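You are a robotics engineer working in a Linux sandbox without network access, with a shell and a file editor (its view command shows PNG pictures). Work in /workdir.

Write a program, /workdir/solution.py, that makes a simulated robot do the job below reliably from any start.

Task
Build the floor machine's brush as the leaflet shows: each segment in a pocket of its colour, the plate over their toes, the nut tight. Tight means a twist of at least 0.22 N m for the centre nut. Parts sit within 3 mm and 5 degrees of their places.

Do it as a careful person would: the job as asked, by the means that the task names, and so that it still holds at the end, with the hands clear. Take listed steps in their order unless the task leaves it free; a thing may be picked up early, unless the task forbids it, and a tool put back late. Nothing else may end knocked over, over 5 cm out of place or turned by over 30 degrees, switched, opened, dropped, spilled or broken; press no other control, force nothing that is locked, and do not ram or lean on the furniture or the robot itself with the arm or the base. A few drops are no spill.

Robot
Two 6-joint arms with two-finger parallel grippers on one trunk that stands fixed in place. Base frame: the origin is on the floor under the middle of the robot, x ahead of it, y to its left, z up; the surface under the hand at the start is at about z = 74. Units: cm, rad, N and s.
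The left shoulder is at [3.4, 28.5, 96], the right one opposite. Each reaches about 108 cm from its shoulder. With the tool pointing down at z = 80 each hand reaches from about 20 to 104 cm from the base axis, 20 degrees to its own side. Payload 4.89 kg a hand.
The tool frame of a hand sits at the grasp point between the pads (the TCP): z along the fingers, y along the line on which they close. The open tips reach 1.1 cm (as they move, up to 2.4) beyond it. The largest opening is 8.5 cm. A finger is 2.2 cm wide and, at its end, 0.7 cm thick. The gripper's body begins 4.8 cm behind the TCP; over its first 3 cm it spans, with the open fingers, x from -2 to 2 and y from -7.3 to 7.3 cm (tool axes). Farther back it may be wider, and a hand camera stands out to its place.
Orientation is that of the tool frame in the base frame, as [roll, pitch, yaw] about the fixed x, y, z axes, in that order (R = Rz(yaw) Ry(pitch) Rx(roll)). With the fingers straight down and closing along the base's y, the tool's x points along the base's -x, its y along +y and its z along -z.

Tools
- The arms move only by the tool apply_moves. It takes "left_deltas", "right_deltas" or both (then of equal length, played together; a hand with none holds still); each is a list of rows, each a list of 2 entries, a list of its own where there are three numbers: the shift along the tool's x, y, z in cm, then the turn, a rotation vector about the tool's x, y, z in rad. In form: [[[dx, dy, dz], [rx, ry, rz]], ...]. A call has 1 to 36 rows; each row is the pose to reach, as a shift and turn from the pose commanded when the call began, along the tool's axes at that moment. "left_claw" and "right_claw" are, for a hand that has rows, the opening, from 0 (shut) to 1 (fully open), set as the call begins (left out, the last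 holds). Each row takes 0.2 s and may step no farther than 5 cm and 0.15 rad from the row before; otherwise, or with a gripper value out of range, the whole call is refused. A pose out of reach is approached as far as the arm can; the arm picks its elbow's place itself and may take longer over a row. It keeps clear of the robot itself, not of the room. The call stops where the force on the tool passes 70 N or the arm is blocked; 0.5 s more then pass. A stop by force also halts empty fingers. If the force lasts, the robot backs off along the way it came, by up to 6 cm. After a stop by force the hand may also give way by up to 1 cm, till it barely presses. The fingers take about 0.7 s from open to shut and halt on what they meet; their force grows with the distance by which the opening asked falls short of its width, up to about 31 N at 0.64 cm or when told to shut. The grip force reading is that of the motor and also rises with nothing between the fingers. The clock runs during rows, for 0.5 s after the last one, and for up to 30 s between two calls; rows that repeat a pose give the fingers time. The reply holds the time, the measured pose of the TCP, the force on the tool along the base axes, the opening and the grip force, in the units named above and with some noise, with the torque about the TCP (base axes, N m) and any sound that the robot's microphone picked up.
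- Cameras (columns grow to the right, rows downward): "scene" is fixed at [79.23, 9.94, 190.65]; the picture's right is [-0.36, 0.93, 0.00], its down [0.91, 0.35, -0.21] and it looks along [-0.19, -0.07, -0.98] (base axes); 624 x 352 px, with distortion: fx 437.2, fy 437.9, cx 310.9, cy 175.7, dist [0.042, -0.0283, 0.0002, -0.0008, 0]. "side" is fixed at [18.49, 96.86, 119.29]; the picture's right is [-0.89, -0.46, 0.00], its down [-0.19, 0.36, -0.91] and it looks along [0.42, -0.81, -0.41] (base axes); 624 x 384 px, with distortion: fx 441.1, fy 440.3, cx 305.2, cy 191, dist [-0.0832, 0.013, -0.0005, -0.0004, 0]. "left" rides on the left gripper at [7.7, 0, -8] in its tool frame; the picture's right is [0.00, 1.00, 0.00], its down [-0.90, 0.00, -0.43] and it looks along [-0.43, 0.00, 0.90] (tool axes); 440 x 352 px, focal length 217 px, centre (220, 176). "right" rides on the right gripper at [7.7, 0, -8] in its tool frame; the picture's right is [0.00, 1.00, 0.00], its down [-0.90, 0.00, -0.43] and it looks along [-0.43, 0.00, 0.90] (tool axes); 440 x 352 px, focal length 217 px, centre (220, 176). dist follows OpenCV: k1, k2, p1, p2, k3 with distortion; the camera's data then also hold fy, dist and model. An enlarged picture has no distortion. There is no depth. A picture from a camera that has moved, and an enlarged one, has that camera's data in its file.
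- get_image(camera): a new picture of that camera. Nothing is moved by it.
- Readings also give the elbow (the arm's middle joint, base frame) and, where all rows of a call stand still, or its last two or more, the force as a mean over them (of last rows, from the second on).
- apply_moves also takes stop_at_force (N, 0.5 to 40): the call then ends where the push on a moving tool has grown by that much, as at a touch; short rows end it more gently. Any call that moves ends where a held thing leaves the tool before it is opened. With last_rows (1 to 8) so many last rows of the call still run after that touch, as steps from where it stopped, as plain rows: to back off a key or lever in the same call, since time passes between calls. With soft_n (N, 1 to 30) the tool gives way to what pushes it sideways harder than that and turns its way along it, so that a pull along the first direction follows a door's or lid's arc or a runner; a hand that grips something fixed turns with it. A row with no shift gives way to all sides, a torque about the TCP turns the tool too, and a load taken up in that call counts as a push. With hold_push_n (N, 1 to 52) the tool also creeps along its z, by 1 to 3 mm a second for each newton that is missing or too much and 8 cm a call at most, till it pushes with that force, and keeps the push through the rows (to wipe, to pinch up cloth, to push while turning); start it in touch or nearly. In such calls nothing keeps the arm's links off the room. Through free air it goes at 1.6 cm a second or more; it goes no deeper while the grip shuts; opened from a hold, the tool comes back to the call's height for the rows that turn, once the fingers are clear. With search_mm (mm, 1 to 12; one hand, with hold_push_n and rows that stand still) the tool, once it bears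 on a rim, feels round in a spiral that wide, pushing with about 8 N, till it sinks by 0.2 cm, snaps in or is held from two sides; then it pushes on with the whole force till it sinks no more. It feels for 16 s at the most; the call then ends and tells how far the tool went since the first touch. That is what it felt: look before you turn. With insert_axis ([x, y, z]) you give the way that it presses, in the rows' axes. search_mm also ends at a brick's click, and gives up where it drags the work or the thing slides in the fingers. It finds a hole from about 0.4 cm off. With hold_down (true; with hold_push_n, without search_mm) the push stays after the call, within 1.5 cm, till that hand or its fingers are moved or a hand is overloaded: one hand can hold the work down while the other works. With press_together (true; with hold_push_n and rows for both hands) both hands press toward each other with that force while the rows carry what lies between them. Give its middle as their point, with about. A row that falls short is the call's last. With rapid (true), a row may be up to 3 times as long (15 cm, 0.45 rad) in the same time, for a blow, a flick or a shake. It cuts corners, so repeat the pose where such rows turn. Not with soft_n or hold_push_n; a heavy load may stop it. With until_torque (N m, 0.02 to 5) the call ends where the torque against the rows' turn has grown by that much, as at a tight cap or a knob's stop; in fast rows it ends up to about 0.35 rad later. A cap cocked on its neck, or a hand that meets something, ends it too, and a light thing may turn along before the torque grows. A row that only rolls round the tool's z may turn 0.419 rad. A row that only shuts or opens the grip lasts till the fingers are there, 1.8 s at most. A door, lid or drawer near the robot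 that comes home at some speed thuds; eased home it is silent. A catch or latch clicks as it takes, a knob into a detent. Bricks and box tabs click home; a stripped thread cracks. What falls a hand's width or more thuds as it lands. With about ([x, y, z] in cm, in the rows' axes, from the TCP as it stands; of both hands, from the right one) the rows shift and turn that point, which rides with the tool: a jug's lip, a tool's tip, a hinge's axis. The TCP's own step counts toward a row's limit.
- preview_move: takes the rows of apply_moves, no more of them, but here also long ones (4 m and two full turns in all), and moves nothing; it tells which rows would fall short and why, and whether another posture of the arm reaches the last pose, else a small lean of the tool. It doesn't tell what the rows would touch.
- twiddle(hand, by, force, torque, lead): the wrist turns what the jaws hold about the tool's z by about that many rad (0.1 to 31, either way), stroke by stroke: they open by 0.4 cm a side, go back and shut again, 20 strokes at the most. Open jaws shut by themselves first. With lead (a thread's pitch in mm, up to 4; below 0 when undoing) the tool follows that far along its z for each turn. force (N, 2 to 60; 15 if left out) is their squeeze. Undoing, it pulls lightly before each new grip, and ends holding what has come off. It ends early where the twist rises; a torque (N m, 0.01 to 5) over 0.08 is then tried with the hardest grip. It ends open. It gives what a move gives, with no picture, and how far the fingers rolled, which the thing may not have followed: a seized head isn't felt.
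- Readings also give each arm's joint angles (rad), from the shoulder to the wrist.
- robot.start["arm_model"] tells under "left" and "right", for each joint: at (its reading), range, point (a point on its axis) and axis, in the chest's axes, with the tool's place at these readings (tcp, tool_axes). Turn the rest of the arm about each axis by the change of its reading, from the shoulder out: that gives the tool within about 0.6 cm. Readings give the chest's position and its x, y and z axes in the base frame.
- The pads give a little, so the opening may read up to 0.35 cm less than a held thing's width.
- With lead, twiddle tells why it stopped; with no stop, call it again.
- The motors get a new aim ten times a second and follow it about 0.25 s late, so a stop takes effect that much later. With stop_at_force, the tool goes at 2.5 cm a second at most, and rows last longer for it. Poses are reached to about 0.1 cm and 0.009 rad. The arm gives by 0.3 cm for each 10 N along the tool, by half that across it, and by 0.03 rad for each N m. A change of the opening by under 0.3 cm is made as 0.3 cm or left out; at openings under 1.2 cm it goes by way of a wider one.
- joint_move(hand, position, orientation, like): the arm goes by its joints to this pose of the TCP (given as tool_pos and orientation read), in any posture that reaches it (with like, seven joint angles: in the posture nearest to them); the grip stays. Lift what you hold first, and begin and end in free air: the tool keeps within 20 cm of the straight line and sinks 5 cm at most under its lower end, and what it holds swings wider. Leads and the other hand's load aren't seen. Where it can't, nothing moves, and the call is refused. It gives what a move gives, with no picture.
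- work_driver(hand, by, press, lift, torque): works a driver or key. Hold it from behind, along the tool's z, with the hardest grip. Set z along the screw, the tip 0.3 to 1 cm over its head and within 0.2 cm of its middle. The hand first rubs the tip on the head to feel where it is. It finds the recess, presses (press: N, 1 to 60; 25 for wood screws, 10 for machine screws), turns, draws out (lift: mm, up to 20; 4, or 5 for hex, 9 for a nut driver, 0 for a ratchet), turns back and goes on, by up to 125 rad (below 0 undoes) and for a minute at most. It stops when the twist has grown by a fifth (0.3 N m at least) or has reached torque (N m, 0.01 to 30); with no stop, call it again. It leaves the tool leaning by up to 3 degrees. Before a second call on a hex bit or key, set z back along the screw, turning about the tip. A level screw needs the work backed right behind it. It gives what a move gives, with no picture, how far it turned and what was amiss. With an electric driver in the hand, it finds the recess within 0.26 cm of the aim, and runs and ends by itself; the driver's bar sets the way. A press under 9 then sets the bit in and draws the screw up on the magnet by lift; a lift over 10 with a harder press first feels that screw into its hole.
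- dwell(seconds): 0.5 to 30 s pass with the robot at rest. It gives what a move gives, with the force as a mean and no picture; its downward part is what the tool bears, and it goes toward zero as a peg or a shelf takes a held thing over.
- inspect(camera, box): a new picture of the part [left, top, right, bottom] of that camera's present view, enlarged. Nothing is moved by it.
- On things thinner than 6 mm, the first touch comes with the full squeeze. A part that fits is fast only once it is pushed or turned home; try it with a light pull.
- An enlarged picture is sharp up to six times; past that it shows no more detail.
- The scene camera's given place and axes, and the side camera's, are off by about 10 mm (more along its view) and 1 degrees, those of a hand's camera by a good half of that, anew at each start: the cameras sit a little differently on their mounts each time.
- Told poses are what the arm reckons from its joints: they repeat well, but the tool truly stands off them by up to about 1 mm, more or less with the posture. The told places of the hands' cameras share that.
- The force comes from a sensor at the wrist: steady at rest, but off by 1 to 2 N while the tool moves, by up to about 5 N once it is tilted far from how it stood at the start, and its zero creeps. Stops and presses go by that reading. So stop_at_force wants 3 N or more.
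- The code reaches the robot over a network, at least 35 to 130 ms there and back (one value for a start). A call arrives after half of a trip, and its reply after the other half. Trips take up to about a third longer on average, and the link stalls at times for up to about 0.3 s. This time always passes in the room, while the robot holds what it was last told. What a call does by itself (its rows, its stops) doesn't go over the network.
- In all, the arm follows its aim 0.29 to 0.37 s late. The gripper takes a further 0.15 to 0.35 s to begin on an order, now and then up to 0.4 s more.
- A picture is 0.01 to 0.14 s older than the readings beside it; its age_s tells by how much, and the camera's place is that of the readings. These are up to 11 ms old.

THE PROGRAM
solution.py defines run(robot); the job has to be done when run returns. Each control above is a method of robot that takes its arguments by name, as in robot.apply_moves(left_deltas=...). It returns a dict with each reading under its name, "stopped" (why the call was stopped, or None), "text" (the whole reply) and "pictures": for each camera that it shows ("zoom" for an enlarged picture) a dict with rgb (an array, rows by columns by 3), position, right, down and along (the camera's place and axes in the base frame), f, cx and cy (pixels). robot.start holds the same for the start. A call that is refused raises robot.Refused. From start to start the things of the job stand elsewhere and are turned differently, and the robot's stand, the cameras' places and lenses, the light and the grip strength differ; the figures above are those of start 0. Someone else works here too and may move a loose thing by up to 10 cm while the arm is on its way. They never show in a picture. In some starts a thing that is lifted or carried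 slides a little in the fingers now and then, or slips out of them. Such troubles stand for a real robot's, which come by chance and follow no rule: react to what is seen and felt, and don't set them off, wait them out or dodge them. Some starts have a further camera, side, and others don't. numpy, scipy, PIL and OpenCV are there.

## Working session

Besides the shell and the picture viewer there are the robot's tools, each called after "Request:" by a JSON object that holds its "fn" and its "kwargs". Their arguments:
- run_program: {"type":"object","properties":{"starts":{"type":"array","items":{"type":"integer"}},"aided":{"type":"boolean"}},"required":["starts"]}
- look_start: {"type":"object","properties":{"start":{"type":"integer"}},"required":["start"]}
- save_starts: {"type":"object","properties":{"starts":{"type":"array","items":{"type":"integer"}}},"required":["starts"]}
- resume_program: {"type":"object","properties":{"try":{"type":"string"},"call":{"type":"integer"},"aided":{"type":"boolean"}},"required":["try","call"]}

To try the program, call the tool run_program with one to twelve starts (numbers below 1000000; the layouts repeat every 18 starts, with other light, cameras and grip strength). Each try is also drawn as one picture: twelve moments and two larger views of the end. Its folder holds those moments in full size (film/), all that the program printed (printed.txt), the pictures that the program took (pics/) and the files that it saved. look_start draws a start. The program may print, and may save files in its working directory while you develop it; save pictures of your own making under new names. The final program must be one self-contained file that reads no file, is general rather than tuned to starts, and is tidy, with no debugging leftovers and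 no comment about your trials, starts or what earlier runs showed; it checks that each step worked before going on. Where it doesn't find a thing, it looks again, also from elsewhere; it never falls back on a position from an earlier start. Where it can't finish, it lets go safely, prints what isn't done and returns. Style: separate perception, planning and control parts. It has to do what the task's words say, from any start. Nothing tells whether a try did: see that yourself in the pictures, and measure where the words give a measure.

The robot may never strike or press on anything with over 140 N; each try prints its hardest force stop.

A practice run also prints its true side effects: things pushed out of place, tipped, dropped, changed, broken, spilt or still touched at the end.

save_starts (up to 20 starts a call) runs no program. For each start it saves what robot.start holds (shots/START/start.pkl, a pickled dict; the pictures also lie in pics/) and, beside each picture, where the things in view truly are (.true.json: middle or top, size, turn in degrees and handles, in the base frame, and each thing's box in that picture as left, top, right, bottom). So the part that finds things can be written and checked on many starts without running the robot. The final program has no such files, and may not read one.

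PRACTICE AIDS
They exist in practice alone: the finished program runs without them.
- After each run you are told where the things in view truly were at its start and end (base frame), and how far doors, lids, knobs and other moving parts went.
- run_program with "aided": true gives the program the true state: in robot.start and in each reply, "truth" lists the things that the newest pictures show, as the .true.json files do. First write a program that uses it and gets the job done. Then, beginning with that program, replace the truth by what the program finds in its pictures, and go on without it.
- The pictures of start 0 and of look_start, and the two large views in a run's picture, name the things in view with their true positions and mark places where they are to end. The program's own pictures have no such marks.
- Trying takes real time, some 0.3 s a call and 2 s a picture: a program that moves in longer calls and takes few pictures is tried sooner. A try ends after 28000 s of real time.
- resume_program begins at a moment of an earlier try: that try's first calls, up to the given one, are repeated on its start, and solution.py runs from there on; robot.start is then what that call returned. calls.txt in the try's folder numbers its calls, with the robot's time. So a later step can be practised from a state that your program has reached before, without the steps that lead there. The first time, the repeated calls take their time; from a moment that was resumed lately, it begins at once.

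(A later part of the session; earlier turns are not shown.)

```bash
cd /workdir && cat src/2_perception.py
```

```text
# ======================================================================================
# Perception
# ======================================================================================

CELL = 0.25
WORK_AREA = (20.0, 125.0, -75.0, 75.0)
ON_TABLE = (3.0, 3.0, 0, 0, 0, 0.5)
SEGMENT_POINTS = np.array(list(itertools.product(np.linspace(-4, 4, 9), (-1, 1), (0.5, 2.5, 4.5))))
CAMERA = make_pose((7.7, 0, -7.95), (0, -0.4456, 0)) @ level_pose(0, 0, 0, math.pi / 2)


def ramp(values, low, high):
    return np.clip((values - low) / (high - low), 0, 1)


def log_colours(rgb):
    return np.log(cv2.GaussianBlur(rgb.astype(np.float32), (0, 0), 0.8) + 6)


def table_tint(rgb):
    """The table's log colour in a wide picture, where it is the one large green surface."""
    logs = log_colours(rgb).reshape(-1, 3)
    green = logs[:, 1] - (logs[:, 0] + logs[:, 2]) / 2
    lit = (logs[:, 1] > math.log(45)) & (np.abs(logs[:, 0] - logs[:, 2]) < 0.5)
    return np.median(logs[lit & (green > np.percentile(green[lit], 92) - 0.05)], axis=0)


def material_maps(rgb, tint):
    """For each material, how surely (0 to 1) each pixel shows it."""
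    red, green, blue = np.moveaxis(log_colours(rgb) - tint.astype(np.float32), 2, 0)
    maps = {"red": ramp(red - green, 0.35, 0.85) * ramp(green - blue, 0.7, 0.4),
            "blue": ramp(blue - red, 0.2, 0.7),
            "brass": ramp(green - blue, 0.1, 0.5) * ramp(red - green, 0.05, 0.2),
            "dark": ramp(green, -0.35, -0.85)}
    plain = ramp(np.abs(red - blue), 0.65, 0.35)
    maps["table"] = ramp(green - (red + blue) / 2, -0.11, -0.02) * plain * ramp(green, -1.0, -0.65)
    maps["grey"] = (1 - maps["table"]) * (1 - maps["red"]) * (1 - maps["blue"])
    maps["shade"] = ramp(green - cv2.GaussianBlur(green, (0, 0), 14), 0.0, -0.5)
    return maps


def inset_map(mask):
    """Each pixel's distance from the mask's edge or the picture's."""
    return cv2.distanceTransform(np.pad(mask[1:-1, 1:-1], 1), cv2.DIST_L2, 3)


class Picture:
    """One picture with its camera's geometry.

    `told` is the camera's pose as the robot gives it, and `tool` the pose of the hand that it rides on.
    """

    def __init__(self, shot, tint, mount):
        rgb, self.f = shot["rgb"], shot["f"]
        self.centre = np.array([shot["cx"], shot["cy"]]) - 0.5
        if shot.get("dist") is not None:
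            lens = np.array([[self.f, 0, self.centre[0]], [0, shot.get("fy", self.f), self.centre[1]], [0, 0, 1]])
            ideal = lens.copy()
            ideal[1, 1] = self.f
            rgb = cv2.undistort(rgb, lens, np.asarray(shot["dist"], float), None, ideal)
        axes = np.column_stack([shot["right"], shot["down"], shot["along"]])
        self.told = make_pose(shot["position"], Rotation.from_matrix(axes).as_rotvec())
        self.pose, self.tool = self.told @ mount, self.told @ np.linalg.inv(CAMERA)
        self.maps = material_maps(rgb, tint)
        self.inset = inset_map(np.ones(rgb.shape[:2], np.uint8))

    def without(self, shapes, pose, margin=0.25):
        """The picture less the part that this thing covers."""
        cover = np.zeros(self.inset.shape, np.uint8)
        for shape in shapes:
            corners = transform(pose, shape.corners)
            if transform(np.linalg.inv(self.pose), corners)[:, 2].min() > 0.5:
                hull = cv2.convexHull(np.round(self.project(corners)).astype(np.int32))
                cv2.fillConvexPoly(cover, hull, 1)
                cv2.polylines(cover, [hull], True, 1, 1 + int(2 * margin * self.pixels_per_cm(corners.mean(axis=0))))
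        rest = copy.copy(self)
        rest.inset = np.minimum(self.inset, inset_map(1 - cover))
        return rest

    def project(self, points, camera=None):
        local = transform(np.linalg.inv(self.pose if camera is None else camera), points)
        return self.centre + self.f * local[..., :2] / np.maximum(local[..., 2:], 0.1)

    def shows(self, pixels, border=0):
        column, row = np.moveaxis(np.clip(pixels + 0.5, 0, np.array(self.inset.shape[::-1]) - 1).astype(int), -1, 0)
        return self.inset[row, column] > border

    def sample(self, image, pixels):
        """The image's values at a 2-d array of pixel places; 0 outside the picture."""
        return cv2.remap(image, np.clip(pixels, -9, 9999).astype(np.float32), None, cv2.INTER_LINEAR)

    def pixels_per_cm(self, point):
        return self.f / max((point - self.pose[:3, 3]) @ self.pose[:3, 2], 1.0)


class PlanView:
    """A picture laid out on a level plane; rows run along the base's x, columns along its y."""

    def __init__(self, picture, height):
        self.picture, self.height, self.origin = picture, height, np.array(WORK_AREA[::2])
        x, y = np.meshgrid(np.arange(*WORK_AREA[:2], CELL), np.arange(*WORK_AREA[2:], CELL), indexing="ij")
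        self.points = np.dstack([x, y, np.full_like(x, height)])
        self.pixels = picture.project(self.points)
        self.seen = picture.shows(self.pixels).astype(np.float32)

    def __getitem__(self, material):
        return self.picture.sample(self.picture.maps[material], self.pixels) * self.seen

    def ring_mean(self, image, inner, outer):
        """At each cell, the image's mean over the seen part of a ring around it, and that part's share."""
        steps = np.arange(-int(outer / CELL), int(outer / CELL) + 1) * CELL
        radii = np.hypot(*np.meshgrid(steps, steps))
        kernel = ((radii >= inner) & (radii <= outer)).astype(np.float32)
        total, share = (cv2.filter2D(layer, -1, kernel / kernel.sum(), borderType=cv2.BORDER_CONSTANT)
                        for layer in (image, self.seen))
        return total / np.maximum(share, 0.05), share

    def silhouette(self, shapes, pose, corner=(0, 0), size=None):
        """The cells that a thing covers, in a window of the view."""
        mask, eye = np.zeros(size or self.seen.shape, np.uint8), self.picture.pose[:3, 3]
        for shape in shapes:
            rays = transform(pose, shape.corners) - eye
            cast = eye[:2] + rays[:, :2] * (self.height - eye[2]) / np.minimum(rays[:, 2:], -1.0)
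            cells = ((cast - self.origin) / CELL - corner)[:, ::-1]
            cv2.fillConvexPoly(mask, cv2.convexHull(np.round(cells * 16).astype(np.int32)), 1, shift=4)
        return mask


def best_cell(scores):
    return np.unravel_index(np.argmax(scores), scores.shape)


# ---- Fitting a thing's outline to the edges in pictures ----

def outline_samples(picture, shapes, pose):
    """Yields, for each shape, visible points on its outline (in the thing's frame) and their outward normals."""
    pixels = [picture.project(transform(pose, shape.corners)).astype(np.float32) for shape in shapes]
    hulls = [cv2.convexHull(corners, returnPoints=False).ravel() for corners in pixels]
    scale = picture.pixels_per_cm(pose[:3, 3])
    sides = []
    for corners, hull in zip(pixels, hulls):
        along = corners[np.roll(hull, -1)] - corners[hull]
        normals = along[:, ::-1] * (1, -1) / np.maximum(np.linalg.norm(along, axis=1, keepdims=True), 1e-6)
        sides.append((normals, np.sum(normals * corners[hull], axis=1), np.linalg.norm(along, axis=1)))
    for index, (shape, hull) in enumerate(zip(shapes, hulls)):
        if len(hull) < 3:
            continue
        normals, _, lengths = sides[index]
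        ends = np.cumsum(lengths)
        places = np.linspace(0, ends[-1], int(np.clip(ends[-1] / max(2.5, 0.12 * scale), 12, 300)), endpoint=False)
        side = np.searchsorted(ends, places, side="right")
        part = (1 - (ends[side] - places) / lengths[side])[:, None]
        points = shape.corners[hull[side]] * (1 - part) + shape.corners[np.roll(hull, -1)[side]] * part
        spots = picture.project(transform(pose, points))
        keep = picture.shows(spots, 4)
        for other, (other_normals, offsets, _) in zip(shapes, sides):
            if other is not shape and other.name != "rim":
                margin = 1 + scale * (other.sigma if other.sigma > shape.sigma else 0)
                keep &= np.max(spots @ other_normals.T - offsets, axis=1) > margin
        if keep.any():
            yield shape, points[keep], normals[side][keep]


def find_edges(picture, shape, spots, normals, reach):
    """How far out along each normal the shape's edge lies (pixels), and whether one was found."""
    step, span = 0.5, 5
    offsets = np.arange(-int(reach / step) - span, int(reach / step) + span + 1) * step
    lines = spots[:, None] + normals[:, None] * offsets[None, :, None]
    inside = picture.sample(picture.maps[shape.inside], lines)
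    outside = picture.sample(picture.maps[shape.outside], lines) if shape.outside else 1 - inside
    kernel = np.r_[np.ones(span), 0, -np.ones(span)].astype(np.float32)[None] / (2 * span)
    response = cv2.filter2D((inside - outside) * picture.shows(lines), -1, kernel)[:, span - 1:1 - span]
    offsets = offsets[span - 1:1 - span]
    peak = 1 + np.argmax((response * (1 - 0.3 * (offsets / reach) ** 2))[:, 1:-1], axis=1)
    before, here, after = (response[np.arange(len(spots)), peak + k] for k in (-1, 0, 1))
    fraction = np.clip(0.5 * (after - before) / np.maximum(2 * here - before - after, 1e-4), -1, 1)
    return offsets[peak] + step * fraction, here > (0.52 if shape.outside == "table" else 0.35)


@dataclass
class Fit:
    """A fitted pose; for each shape, how many outline points were looked for and how many agree."""

    pose: np.ndarray
    sought: dict
    agreed: dict

    def support(self, *names):
        """The share of these shapes' visible outline that lies on edges of the picture."""
        sought, agreed = (sum(n for name, n in counts.items() if name.startswith(names))
                          for counts in (self.sought, self.agreed))
        return agreed / max(sought, 8)


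def fit_outline(pictures, shapes, guess, freedom, reach=1.0):
    """Moves a thing from `guess` till its outline lies on the pictures' edges, sought within `reach`.

    `freedom` is the expected error of the guess along and about the thing's axes; 0 holds one fixed.
    """
    free = np.flatnonzero(freedom)
    prior = np.diag(1 / np.asarray(freedom, float)[free] ** 2)
    change = np.zeros(6)

    def moved(by):
        return guess @ make_pose(by[:3], by[3:])

    for width in reach * np.array([1, 1, 0.6, 0.35, 0.2, 0.12, 0.12]):
        pose, nudged = moved(change), [moved(change + 1e-4 * np.eye(6)[axis]) for axis in free]
        normal_matrix, gradient = prior.copy(), -prior @ change[free]
        sought, agreed = {}, {}
        for picture in pictures:
            for shape, points, normals in outline_samples(picture, shapes, pose):
                world = transform(pose, points)
                spots, scale = picture.project(world), picture.pixels_per_cm(world.mean(axis=0))
                sigma = math.hypot(shape.sigma * scale, 0.3)
                window = max(width * scale, 2.5 * sigma, 3.0)
                misses, found = find_edges(picture, shape, spots, normals, window)
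                slopes = np.column_stack([np.sum((picture.project(transform(other, points)) - spots) * normals, axis=1)
                                          for other in nudged]) / 1e-4
                weights = found / (1 + (misses / max(0.35 * window, sigma)) ** 2) ** 2 / sigma ** 2
                normal_matrix += slopes.T @ (slopes * weights[:, None])
                gradient += slopes.T @ (weights * misses)
                close = found & (np.abs(misses) < max(2 * sigma, 0.08 * scale, 1.2))
                sought[shape.name] = sought.get(shape.name, 0) + len(points)
                agreed[shape.name] = agreed.get(shape.name, 0) + int(close.sum())
        change[free] += np.linalg.solve(normal_matrix, gradient)
    return Fit(moved(change), sought, agreed)


# ---- Finding things ----

def find_disc(picture, height):
    """The disc's pose, roughly: a large round patch on the table with red and blue spokes. Or None."""
    view = PlanView(picture, height)
    table = view["table"]
    within, share = view.ring_mean(table, 0, DISC_RADIUS - 0.5)
    beside, _ = view.ring_mean(table, DISC_RADIUS + 0.5, DISC_RADIUS + 2)
    scores = (beside - 4 * within) * (share > 0.6)
    cell = best_cell(scores)
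    offsets = view.points[..., :2] - view.points[cell][:2]
    spokes = np.abs(np.linalg.norm(offsets, axis=2) - MARK_RADIUS) < 2.5
    angles = np.arctan2(offsets[spokes][:, 1], offsets[spokes][:, 0])
    wave = np.mean((view["red"] - view["blue"])[spokes] * np.exp(4j * angles))
    if scores[cell] < 0.3 or abs(wave) < 0.04:
        return None
    return level_pose(*view.points[cell], np.angle(wave) / 4)


def find_leaflet(pictures, table):
    """The leaflet's pose, from where its lower edge and sides stand out against the table. Or None."""
    lower = [((0, v, 0), (-1, 0, 0)) for v in np.linspace(-19, 19, 10)]
    sides = [((u * LEAFLET_SLANT, side * LEAFLET_HALF_WIDTH, u * LEAFLET_HEIGHT), (0, side, 0))
             for u in np.linspace(0.04, 0.3, 5) for side in (-1, 1)]
    points, outward = (np.array(column, float) for column in zip(*lower, *sides))
    places = np.array(list(itertools.product(np.arange(55, 120, 1.0), np.arange(-45, 45, 1.0), [table])))
    best, best_score = None, 0.45
    for yaw in np.radians(np.arange(-24, 25, 4)):
        turn, edges = level_pose(0, 0, 0, yaw), 0.0
        for picture in pictures:
            inner, outer = (picture.project(places[:, None] + transform(turn, points + 1.2 * way * outward))
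                            for way in (-1, 1))
            edges = np.maximum(edges, picture.sample(1 - picture.maps["table"] - picture.maps["dark"], inner)
                               * picture.sample(picture.maps["table"], outer))
        scores = edges.mean(axis=1)
        if scores.max() > best_score:
            best, best_score = level_pose(*places[scores.argmax()], yaw), scores.max()
    return None if best is None else fit_outline(pictures, [LEAFLET_BOARD], best, (2, 2, 0, 0, 0, 0.1), 2.0).pose


def find_plate(picture, floor):
    view = PlanView(picture, floor + 0.3)
    within, share = view.ring_mean(view["grey"], 0, PLATE_RADIUS - 0.4)
    beside, _ = view.ring_mean(view["table"], PLATE_RADIUS + 0.3, PLATE_RADIUS + 1.3)
    scores = (beside - 3 * (1 - within)) * (share > 0.9)
    cell = best_cell(scores)
    if scores[cell] < 0.3:
        return []
    fit = fit_outline([picture], [PLATE_RIM], level_pose(*view.points[cell][:2], floor), (2, 2, 0, 0, 0, 0))
    return [Part("plate", fit.pose, fit.support("rim") + scores[cell])] if fit.support("rim") > 0.5 else []


def find_nut(picture, floor):
    view = PlanView(picture, floor + NUT_HEIGHT)
    brass, _ = view.ring_mean(view["brass"], 0, BRASS_RADIUS + 0.1)
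    body, share = view.ring_mean(view["grey"] * (1 - view["brass"]), 0.9, 1.5)
    dark, _ = view.ring_mean(view["dark"], 0.9, 1.5)
    beside, _ = view.ring_mean(view["table"] + view["red"] + view["blue"], 3.0, 4.0)
    scores = brass * body * (0.3 + dark) * ramp(beside, 0.3, 0.7) * (share > 0.9)
    cell = best_cell(scores)
    if scores[cell] < 0.04:
        return []
    fit = fit_outline([picture], shapes_of("nut"), level_pose(*view.points[cell][:2], floor), (1, 1, 0, 0, 0, 0), 0.5)
    return [Part("nut", fit.pose, fit.support("body") + scores[cell])] if fit.support("body") > 0.3 else []


def rough_segments(view, blob, cell, shapes, floor):
    """The two poses near this cell in which a segment best covers the blob and little beside it."""
    half, slack = 36, 12
    wide = half + slack
    window = np.pad(view.seen * (2.0 * blob - 1), wide)[cell[0]:cell[0] + 2 * wide + 1, cell[1]:cell[1] + 2 * wide + 1]
    tries = []
    for yaw in np.arange(12) * math.pi / 12:
        pose = level_pose(*view.points[cell][:2], floor, yaw)
        cover = view.silhouette(shapes, pose, np.array(cell) - half, (2 * half + 1,) * 2).astype(np.float32)
        template = 1.4 * cover - 0.4 * cv2.dilate(cover, np.ones((7, 7), np.uint8))
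        scores = cv2.matchTemplate(window.astype(np.float32), template, cv2.TM_CCORR)
        tries.append((scores.max(), shifted(pose, (*(np.array(best_cell(scores)) - slack) * CELL, 0))))
    first, *others = [pose for _, pose in sorted(tries, key=lambda entry: -entry[0])]
    return first, next(pose for pose in others if abs(wrap(yaw_of(pose) - yaw_of(first), math.pi)) > 0.6)


def rate_segment(view, blob, colour, guess):
    """The segment fitted from this guess and rated by its cover and edges, or None if the picture belies it."""
    shapes = segment_shapes(colour)
    fit = fit_outline([view.picture], shapes, guess, ON_TABLE, 1.2)
    cover = view.silhouette(shapes, fit.pose)
    halo = cv2.dilate(cover, np.ones((7, 7), np.uint8))
    overlap = np.sum(cover & blob) / max(np.sum((cover | (blob & halo)) * view.seen), 1)
    in_view = np.mean(view.picture.shows(view.picture.project(transform(fit.pose, SEGMENT_POINTS))))
    rating = overlap + 0.3 * fit.support("block", "toe") + 0.5 * in_view
    return Part(colour, fit.pose, rating) if rating > 1.33 and in_view > 0.6 else None


def find_segments(picture, colour, floor):
    view = PlanView(picture, floor + 2)
    blob = cv2.morphologyEx((view[colour] > 0.5).astype(np.uint8), cv2.MORPH_CLOSE, np.ones((3, 3), np.uint8))
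    labels, stats = cv2.connectedComponentsWithStats(blob)[1:3]
    blob &= stats[labels, cv2.CC_STAT_AREA] * CELL ** 2 < 250
    near_table, _ = view.ring_mean(view["table"], 4, 16)
    thickness = cv2.distanceTransform(blob, cv2.DIST_L2, 3) * CELL * (near_table > 0.15)
    rated = []
    for _ in range(14):
        cell = best_cell(thickness)
        if thickness[cell] < 1.05:
            break
        for rough in rough_segments(view, blob, cell, segment_shapes(colour), floor):
            rated += filter(None, (rate_segment(view, blob, colour, guess)
                                   for guess in (rough, rough @ level_pose(2 * BLOCK_MIDDLE, 0, 0, math.pi))))
        cv2.circle(thickness, (int(cell[1]), int(cell[0])), int(4.5 / CELL), 0, -1)
    found, taken = [], np.zeros_like(blob)
    for part in sorted(rated, key=lambda part: -part.rating):
        cover = view.silhouette(segment_shapes(colour), part.pose)
        if np.sum(cover & taken) < 0.3 * np.sum(cover):
            found.append(part)
            taken |= cover
    return found


def find_parts(picture, kind, floor):
    if kind in COLOURS:
        return find_segments(picture, kind, floor)
    return (find_plate if kind == "plate" else find_nut)(picture, floor)


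def is_gone(picture, part):
    """Whether the picture shows bare table where the part should be."""
    pixels = picture.project(transform(part.pose, cylinder(1.2, 0.8, sides=8)))[None]
    return bool(picture.shows(pixels, 3).all() and picture.sample(picture.maps["table"], pixels).min() > 0.6)


# ---- Measuring closely ----

def calibrate_camera(pictures, discs):
    """A hand camera's true pose in its told frame, from pictures of the empty disc and its rough pose in each.

    Returns that pose, the disc's pose, and the remaining misfit in pixels.
    """
    marks = np.array([mark_shape(pocket).corners.mean(axis=0) for pocket in POCKETS])
    sightings = []
    for picture, disc in zip(pictures, discs):
        fit = fit_outline([picture], disc_shapes(), disc, (2, 2, 2, 0.03, 0.03, 0.2), 1.0)
        fit = fit_outline([picture], disc_shapes()[1:], fit.pose, (1, 1, 1, 0.03, 0.03, 0.1), 0.3)
        seen = marks[[fit.support(f"mark {pocket}") > 0.6 for pocket in POCKETS]]
        sightings.append((picture, seen, picture.project(transform(fit.pose, seen))))

    def unpack(values):
        return make_pose(values[:3], values[3:6]), discs[0] @ level_pose(*values[6:])

    def misses(values):
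        mount, disc = unpack(values)
        errors = [(picture.project(transform(disc, seen), picture.told @ mount) - pixels).ravel()
                  for picture, seen, pixels in sightings]
        return np.concatenate([*errors, 0.3 * values[:3] / 0.6, 0.3 * values[3:6] / 0.01])

    result = least_squares(misses, np.zeros(10))
    enough = sum(len(seen) >= 4 for _, seen, _ in sightings) >= 4
    return (*unpack(result.x), float(np.std(result.fun)) if enough else math.inf)


def fit_held(picture, kind, guess, freedom):
    """Fits a part in the hand to what shows of it there: a segment's near end, the plate's hole, the nut's ring."""
    shapes = {"plate": [PLATE_HOLE], "nut": [NUT_RING]}.get(kind) or segment_shapes(kind)
    return fit_outline([picture], shapes, guess, freedom, 0.5)
```

```bash
cd /workdir && cat src/3_planning.py
```

```text
# ======================================================================================
# Planning
# ======================================================================================

FINGERS_DOWN = make_pose(turn=(math.pi, 0, 0))
TIP_REACH, PAD_HALF_WIDTH, PAD_THICKNESS = 2.34, 1.1, 0.7
HELD_WIDTH = {"red": 3.0, "blue": 3.0, "plate": 3.2, "nut": 3.7}
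TIP_HEIGHT = {"red": 0.9, "blue": 0.9, "plate": 0.55, "nut": 0.4}
LIFT = 8.0
LEAST_ROOM, AMPLE_ROOM = 0.3, 3.0
ROW_SHIFT, ROW_TURN = 4.5, 0.13
RELAY_COST = 100.0


class Setback(Exception):
    """A step went wrong; it may be tried anew."""


class Unfinished(Exception):
    """The job cannot go on."""


class Linkage:
    """An arm's build, read from the robot's model of it."""

    def __init__(self, model, chest):
        points, axes = transform(chest, model["point"]), np.asarray(model["axis"]) @ chest[:3, :3].T
        tool, across = transform(chest, model["tcp"]), axes[1]
        self.base = points[0]
        self.length = sum(np.linalg.norm(np.cross(points[b] - points[a], across)) for a, b in ((1, 3), (3, 4)))
        self.link = abs((points[4] - points[6]) @ axes[5])
        self.hand = abs((tool - points[5]) @ axes[6])
        self.offset = (points[6] - self.base) @ across
        self.roll_limit = model["range"][6][1]

    def posture(self, pose):
        """The azimuth of the arm's plane, the wrist's roll, and the place of the link behind the wrist."""
        wrist = pose[:3, 3] - self.hand * pose[:3, 2]
        out = wrist - self.base
        azimuth = math.atan2(out[1], out[0]) - math.asin(self.offset / max(math.hypot(*out[:2]), 20.0))
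        link = unit(np.cross(pose[:3, 2], (-math.sin(azimuth), math.cos(azimuth), 0)))
        return azimuth, math.atan2(-link @ pose[:3, 1], -link @ pose[:3, 0]), wrist - self.link * link

    def spare(self, pose):
        """How far the pose lies within the arm's reach and its wrist's range, roughly in cm."""
        _, roll, knuckle = self.posture(pose)
        span = math.sqrt(max(np.sum((knuckle - self.base) ** 2) - self.offset ** 2, 0))
        return min(1.5 * (self.length - span), span - 15, 12 * (self.roll_limit - 0.04 - abs(roll)))

    def glide(self, start, goal):
        """Poses one row apart from start to goal; the hand turns the way that the wrist's range allows."""
        tilts, headings = [], []
        for pose in (start, goal):
            axis = np.cross(-UP, pose[:3, 2])
            tilts.append(axis / np.sinc(math.acos(min(-pose[2, 2], 1)) / math.pi))
            natural = sum(self.posture(pose)[:2]) + math.pi
            headings.append(natural + wrap(yaw_of(make_pose(turn=-tilts[-1]) @ pose) - natural))
        ends = np.column_stack([(start[:3, 3], goal[:3, 3]), tilts, headings])
        change = ends[1] - ends[0]
        rows = math.ceil(max(np.linalg.norm(change[:3]) / ROW_SHIFT, 1e-6,
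                             (np.linalg.norm(change[3:6]) + abs(change[6])) / ROW_TURN))
        return [make_pose(at[:3], at[3:6]) @ level_pose(0, 0, 0, at[6]) @ FINGERS_DOWN
                for at in np.linspace(*ends, rows + 1)[1:]]


@dataclass
class Grip:
    """A way to hold a part: `tool` is the hand's pose in the part's frame."""

    kind: str
    heading: float
    pitch: float = 0.0
    roll: float = 0.0

    def __post_init__(self):
        tips = (TIP_HEIGHT[self.kind] - 0.65 * (self.roll != 0 and self.kind in COLOURS)
                + PAD_HALF_WIDTH * abs(math.sin(self.pitch))
                + (HELD_WIDTH[self.kind] / 2 + PAD_THICKNESS) * abs(math.sin(self.roll)))
        self.tool = (level_pose(BLOCK_MIDDLE * (self.kind in COLOURS), 0, tips, self.heading) @ FINGERS_DOWN
                     @ make_pose(turn=(0, self.pitch, 0)) @ make_pose(turn=(self.roll, 0, 0))
                     @ make_pose((0, 0, -TIP_REACH)))
        self.opening = HELD_WIDTH[self.kind] + 2 + 4 * abs(self.roll)
        self.effort = 20 * abs(self.pitch) + 35 * abs(self.roll)

    @property
    def suits_assembly(self):
        return self.roll == 0 and (self.pitch == 0 or self.kind in COLOURS)


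def grips_for(kind):
    headings = (0, math.pi) if kind in COLOURS else np.arange(16) * math.pi / 8
    leans = itertools.product((0, -0.12, 0.12, -0.24, 0.24, -0.36, 0.36), (0, -0.12, 0.12, -0.22, 0.22))
    return sorted((Grip(kind, heading, *lean) for lean in leans for heading in headings), key=lambda grip: grip.effort)


def hand_balls(opening, load=None):
    """Balls (x, y, z, radius) in the tool's frame that cover the hand, its camera and the part in it."""
    half = opening / 2
    finger = [(-0.55, half + 0.35, 1.7, 0.6), (0.55, half + 0.35, 1.7, 0.6), (0, half + 0.5, -0.3, 1.0),
              (0, half + 1.6, -3.2, 1.8), (0, min(half + 1.8, 5.2), -6.3, 2.2)]
    balls = [(x, side * y, z, radius) for x, y, z, radius in finger for side in (-1, 1)]
    balls += [(0, 0, -9, 4.3), (0, 0, -14, 4.5), (0, 0, -19, 5), (0, 0, -25, 6.5), (7.9, 0, -9.2, 3.3), (5, 0, -12, 2.5)]
    if load is not None:
        if load.is_segment:
            centres, radius = list(itertools.product((-3, 0, 3), [0], (1.5, 3.6))), 1.6
        else:
            centres, radius = cylinder(4.2 if load.kind == "plate" else 1.1, 0.8, sides=10), 0.9
        balls += [(*centre, radius) for centre in transform(load.pose, centres)]
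    return np.array(balls)


def gaps_to_part(part, points):
    length, width, height, rounding = {"plate": (0, 0, PLATE_HEIGHT, PLATE_RADIUS), "nut": (0, 0, NUT_HEIGHT, 1.9)}.get(
        part.kind, (9, 3, SEGMENT_HEIGHT, 0))
    local = transform(np.linalg.inv(part.pose), points) - (0, 0, height / 2)
    beyond = np.maximum(np.abs(local) - np.array([length, width, height]) / 2, 0)
    return np.hypot(np.maximum(np.hypot(beyond[:, 0], beyond[:, 1]) - rounding, 0), beyond[:, 2])


@dataclass
class World:
    """What is known of the table and the things on it."""

    table: float = NOMINAL_TABLE
    disc: np.ndarray = None
    leaflet: np.ndarray = None
    loose: list = field(default_factory=list)
    filled: set = field(default_factory=set)
    places: list = field(default_factory=list)

    def loose_of(self, kind):
        return [part for part in self.loose if part.kind == kind]

    def empty_pockets(self, colour):
        return [pocket for pocket in POCKETS if pocket_colour(pocket) == colour and pocket not in self.filled]

    def lacks(self, kind):
        """Whether fewer loose parts of this kind are known than are still needed."""
        return len(self.loose_of(kind)) < (len(self.empty_pockets(kind)) if kind in COLOURS else 1)

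    def note(self, part):
        """Takes in a part, unless one is known to lie there."""
        if all(spacing(other.pose, part.pose) > 3 for other in self.loose):
            self.loose.append(part)
            self.places.append(part.pose[:2, 3])

    def gaps_to_leaflet(self, points):
        """Each point's distance from the leaflet and the wall behind it."""
        if self.leaflet is None:
            return np.full(len(points), np.inf)
        x, y, z = transform(np.linalg.inv(self.leaflet), points).T
        front = (LEAFLET_SLANT * z - LEAFLET_HEIGHT * x) / math.hypot(LEAFLET_SLANT, LEAFLET_HEIGHT)
        profile, side = np.maximum(front, z - LEAFLET_HEIGHT), np.abs(y) - LEAFLET_HALF_WIDTH
        return np.minimum(np.hypot(np.maximum(profile, 0), np.maximum(side, 0)) - 0.7,
                          self.leaflet[0, 3] + LEAFLET_DEPTH - points[:, 0])

    def gaps_to_parts(self, points, ignored=None):
        """Each point's distance from the nearest loose or seated part."""
        parts = self.loose + [Part(pocket_colour(pocket), self.disc @ seat(pocket)) for pocket in self.filled]
        near = [part for part in parts
                if part is not ignored and np.linalg.norm(points - part.pose[:3, 3], axis=1).min() < 18]
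        return np.min([np.full(len(points), np.inf)] + [gaps_to_part(part, points) for part in near], axis=0)


@dataclass
class Plan:
    """One part's next journey: into a pocket, onto the stud, or to a free spot on the table."""

    cost: float
    side: str
    part: Part
    grip: Grip
    pocket: int = None
    relay: bool = False


class Planner:
    """Chooses arms, grips, viewpoints and routes that are within reach and clear of things."""

    def __init__(self, world, linkages):
        self.world, self.linkages = world, linkages
        self.grips = {kind: grips_for(kind) for kind in HELD_WIDTH}

    def rest_pose(self, side):
        base = self.linkages[side].base
        return level_pose(base[0] + 30, base[1] * 1.25, self.world.table + 34, math.pi) @ FINGERS_DOWN

    def room(self, side, pose, balls, ignored=None, floor=-np.inf):
        """The least of the arm's spare reach and the hand's distance from things, up to AMPLE_ROOM."""
        linkage = self.linkages[side]
        spare = min(linkage.spare(pose), AMPLE_ROOM)
        if spare < LEAST_ROOM:
            return spare
        points = np.vstack([transform(pose, balls[:, :3]), linkage.posture(pose)[2]])
        resting = self.rest_pose("left" if side == "right" else "right")[:3, 3] + 12 * UP
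        gaps = [self.world.gaps_to_leaflet(points), points[:, 2] - floor, np.linalg.norm(points - resting, axis=1) - 18]
        radii = np.r_[balls[:, 3], 6.5]
        return min(spare, np.min(gaps - radii), 0.5 + 2 * np.min(self.world.gaps_to_parts(points, ignored) - radii))

    def strain(self, side, poses, opening, ignored=None):
        """A cost that grows as the room at these poses shrinks; infinite where there is none."""
        cost, balls = 0.0, hand_balls(opening)
        for pose in poses:
            room = self.room(side, pose, balls, ignored)
            if room < LEAST_ROOM:
                return math.inf
            cost = max(cost, (AMPLE_ROOM - room) ** 2)
        return cost

    def pick_cost(self, side, part, grip):
        pose = part.pose @ grip.tool
        return grip.effort + self.strain(side, (pose, pose @ make_pose((0, 0, -LIFT))), grip.opening, part)

    def place_cost(self, side, place, grip, ignored=None):
        pose = place @ grip.tool
        above = shifted(pose, (self.world.table + LIFT - place[2, 3]) * UP)
        return self.strain(side, (pose, above), HELD_WIDTH[grip.kind] + 1.3, ignored)

    def stud_cost(self, side, part):
        above = shifted(self.world.disc, STUD_HEIGHT * UP)
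        return min(self.place_cost(side, above, Grip(part.kind, k * math.pi / 2), part) for k in range(4))

    def direct_plan(self, part, pocket):
        """The cheapest way for one hand to take the part to its place, or None."""
        best = None
        for side in self.linkages:
            onward = None if part.is_segment else self.stud_cost(side, part)
            crossing = 0.05 * abs(part.pose[1, 3] - self.linkages[side].base[1])
            for grip in self.grips[part.kind]:
                if onward == math.inf or (best and grip.effort > best.cost):
                    break
                cost = crossing + self.pick_cost(side, part, grip) if grip.suits_assembly else math.inf
                if cost < math.inf:
                    cost += self.place_cost(side, self.world.disc @ seat(pocket), grip) if onward is None else onward
                if cost < (best.cost if best else math.inf):
                    best = Plan(cost, side, part, grip, pocket)
        return best

    def relay_plan(self, part, pocket):
        """The cheapest way to pick the part up at all, so as to set it down at a better spot. Or None."""
        best = None
        for grip, side in itertools.product(self.grips[part.kind], self.linkages):
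            if best and RELAY_COST + grip.effort > best.cost:
                break
            cost = RELAY_COST + self.pick_cost(side, part, grip)
            if cost < (best.cost if best else math.inf):
                best = Plan(cost, side, part, grip, pocket, relay=True)
        return best

    def plan(self, part, pocket):
        return self.direct_plan(part, pocket) or self.relay_plan(part, pocket)

    def next_plan(self, kind, busy_side):
        """Shares the pockets out among the parts at least cost; the arm at work goes on first. Or None."""
        pockets = self.world.empty_pockets(kind) if kind in COLOURS else [None]
        parts = sorted(self.world.loose_of(kind), key=lambda part: -part.rating)[:len(pockets)]
        plans = {(part, pocket): self.plan(part, pocket) for part in parts for pocket in pockets}
        shares = ([plans[pair] for pair in zip(parts, order)] for order in itertools.permutations(pockets))
        share = min(shares, key=lambda share: sum(plan.cost if plan else 9 * RELAY_COST for plan in share))
        return min(filter(None, share), key=lambda plan: (plan.relay, plan.side != busy_side, plan.cost), default=None)

    def free_spot(self, side, grip, pocket, near):
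        """Where this hand can set its part down so that it can be taken on from there, or None."""
        world = self.world
        hull = cv2.convexHull(np.array([*world.places, world.disc[:2, 3]], np.float32))
        points = np.array([(x, y, world.table + 1) for x in np.arange(*WORK_AREA[:2], 3.0)
                           for y in np.arange(*WORK_AREA[2:], 3.0) if cv2.pointPolygonTest(hull, (x, y), True) > -2])
        gaps = np.min([world.gaps_to_leaflet(points), world.gaps_to_parts(points),
                       np.linalg.norm(points[:, :2] - world.disc[:2, 3], axis=1) - DISC_RADIUS], axis=0)
        costs = 0.15 * np.linalg.norm(points - near[:3, 3], axis=1) + 2 * np.maximum(9 - gaps, 0)
        best, best_cost = None, math.inf
        for index in np.argsort(costs):
            if costs[index] > best_cost:
                break
            for turn in np.arange(8) * math.pi / 4 if gaps[index] > 6 else ():
                spot = level_pose(*points[index, :2], world.table, yaw_of(near) + turn)
                cost = costs[index] + 0.3 * abs(wrap(turn)) + self.place_cost(side, spot, grip)
                if cost < best_cost:
                    onward = self.direct_plan(Part(grip.kind, spot), pocket)
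                    cost += onward.cost if onward else RELAY_COST
                if cost < best_cost:
                    best, best_cost = spot, cost
            costs[index] = math.inf
            if best is not None and np.isinf(costs).sum() > 30 and best_cost < RELAY_COST:
                break
        return best

    def viewpoint(self, side, target, distance, aim, like, balls):
        """A pose much like `like` whose camera has the target at this distance, `aim` off the fingers' direction."""
        lean_axis = unit(np.cross(target - self.linkages[side].base, UP))
        changes = itertools.product((0, 0.12, 0.25, 0.4, 0.55, 0.7), np.arange(-7, 9) * math.pi / 8, (1, 1.15, 1.35))
        best, best_cost = None, math.inf
        for effort, lean, turn, farther in sorted((10 * a + 3 * abs(b) + 12 * (c - 1), a, b, c) for a, b, c in changes):
            if effort > best_cost:
                break
            pose = make_pose(turn=lean * lean_axis) @ level_pose(0, 0, 0, turn) @ like
            sight = CAMERA[:3, 3] + distance * farther * np.array([-math.sin(aim), 0, math.cos(aim)])
            pose[:3, 3] = target - pose[:3, :3] @ sight
            room = self.room(side, pose, balls, floor=self.world.table + 4)
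            if room > 2 * LEAST_ROOM and effort + (AMPLE_ROOM - room) ** 2 < best_cost:
                best, best_cost = pose, effort + (AMPLE_ROOM - room) ** 2
        if best is None:
            raise Setback("no place to look from")
        return best

    def route(self, side, start, goal, balls):
        """Poses from start to goal: straight if that is clear, else drawn back toward the robot or higher."""
        needed = min(1.2, *(self.room(side, end, balls) - 0.25 for end in (start, goal)))
        farthest = max(start[0, 3], goal[0, 3])
        for rise, back in itertools.product((0, 3, 10), (0, 8, 16, 26, 38)):
            vias = [shifted(end, (min(farthest - back - end[0, 3], 0), 0, rise)) for end in (start, goal)]
            stops = [start, *vias, goal] if rise or back else [start, goal]
            poses = [pose for a, b in zip(stops, stops[1:]) for pose in self.linkages[side].glide(a, b)]
            if all(self.room(side, pose, balls) >= needed for pose in poses):
                return poses
        raise Setback("no clear way there")
```

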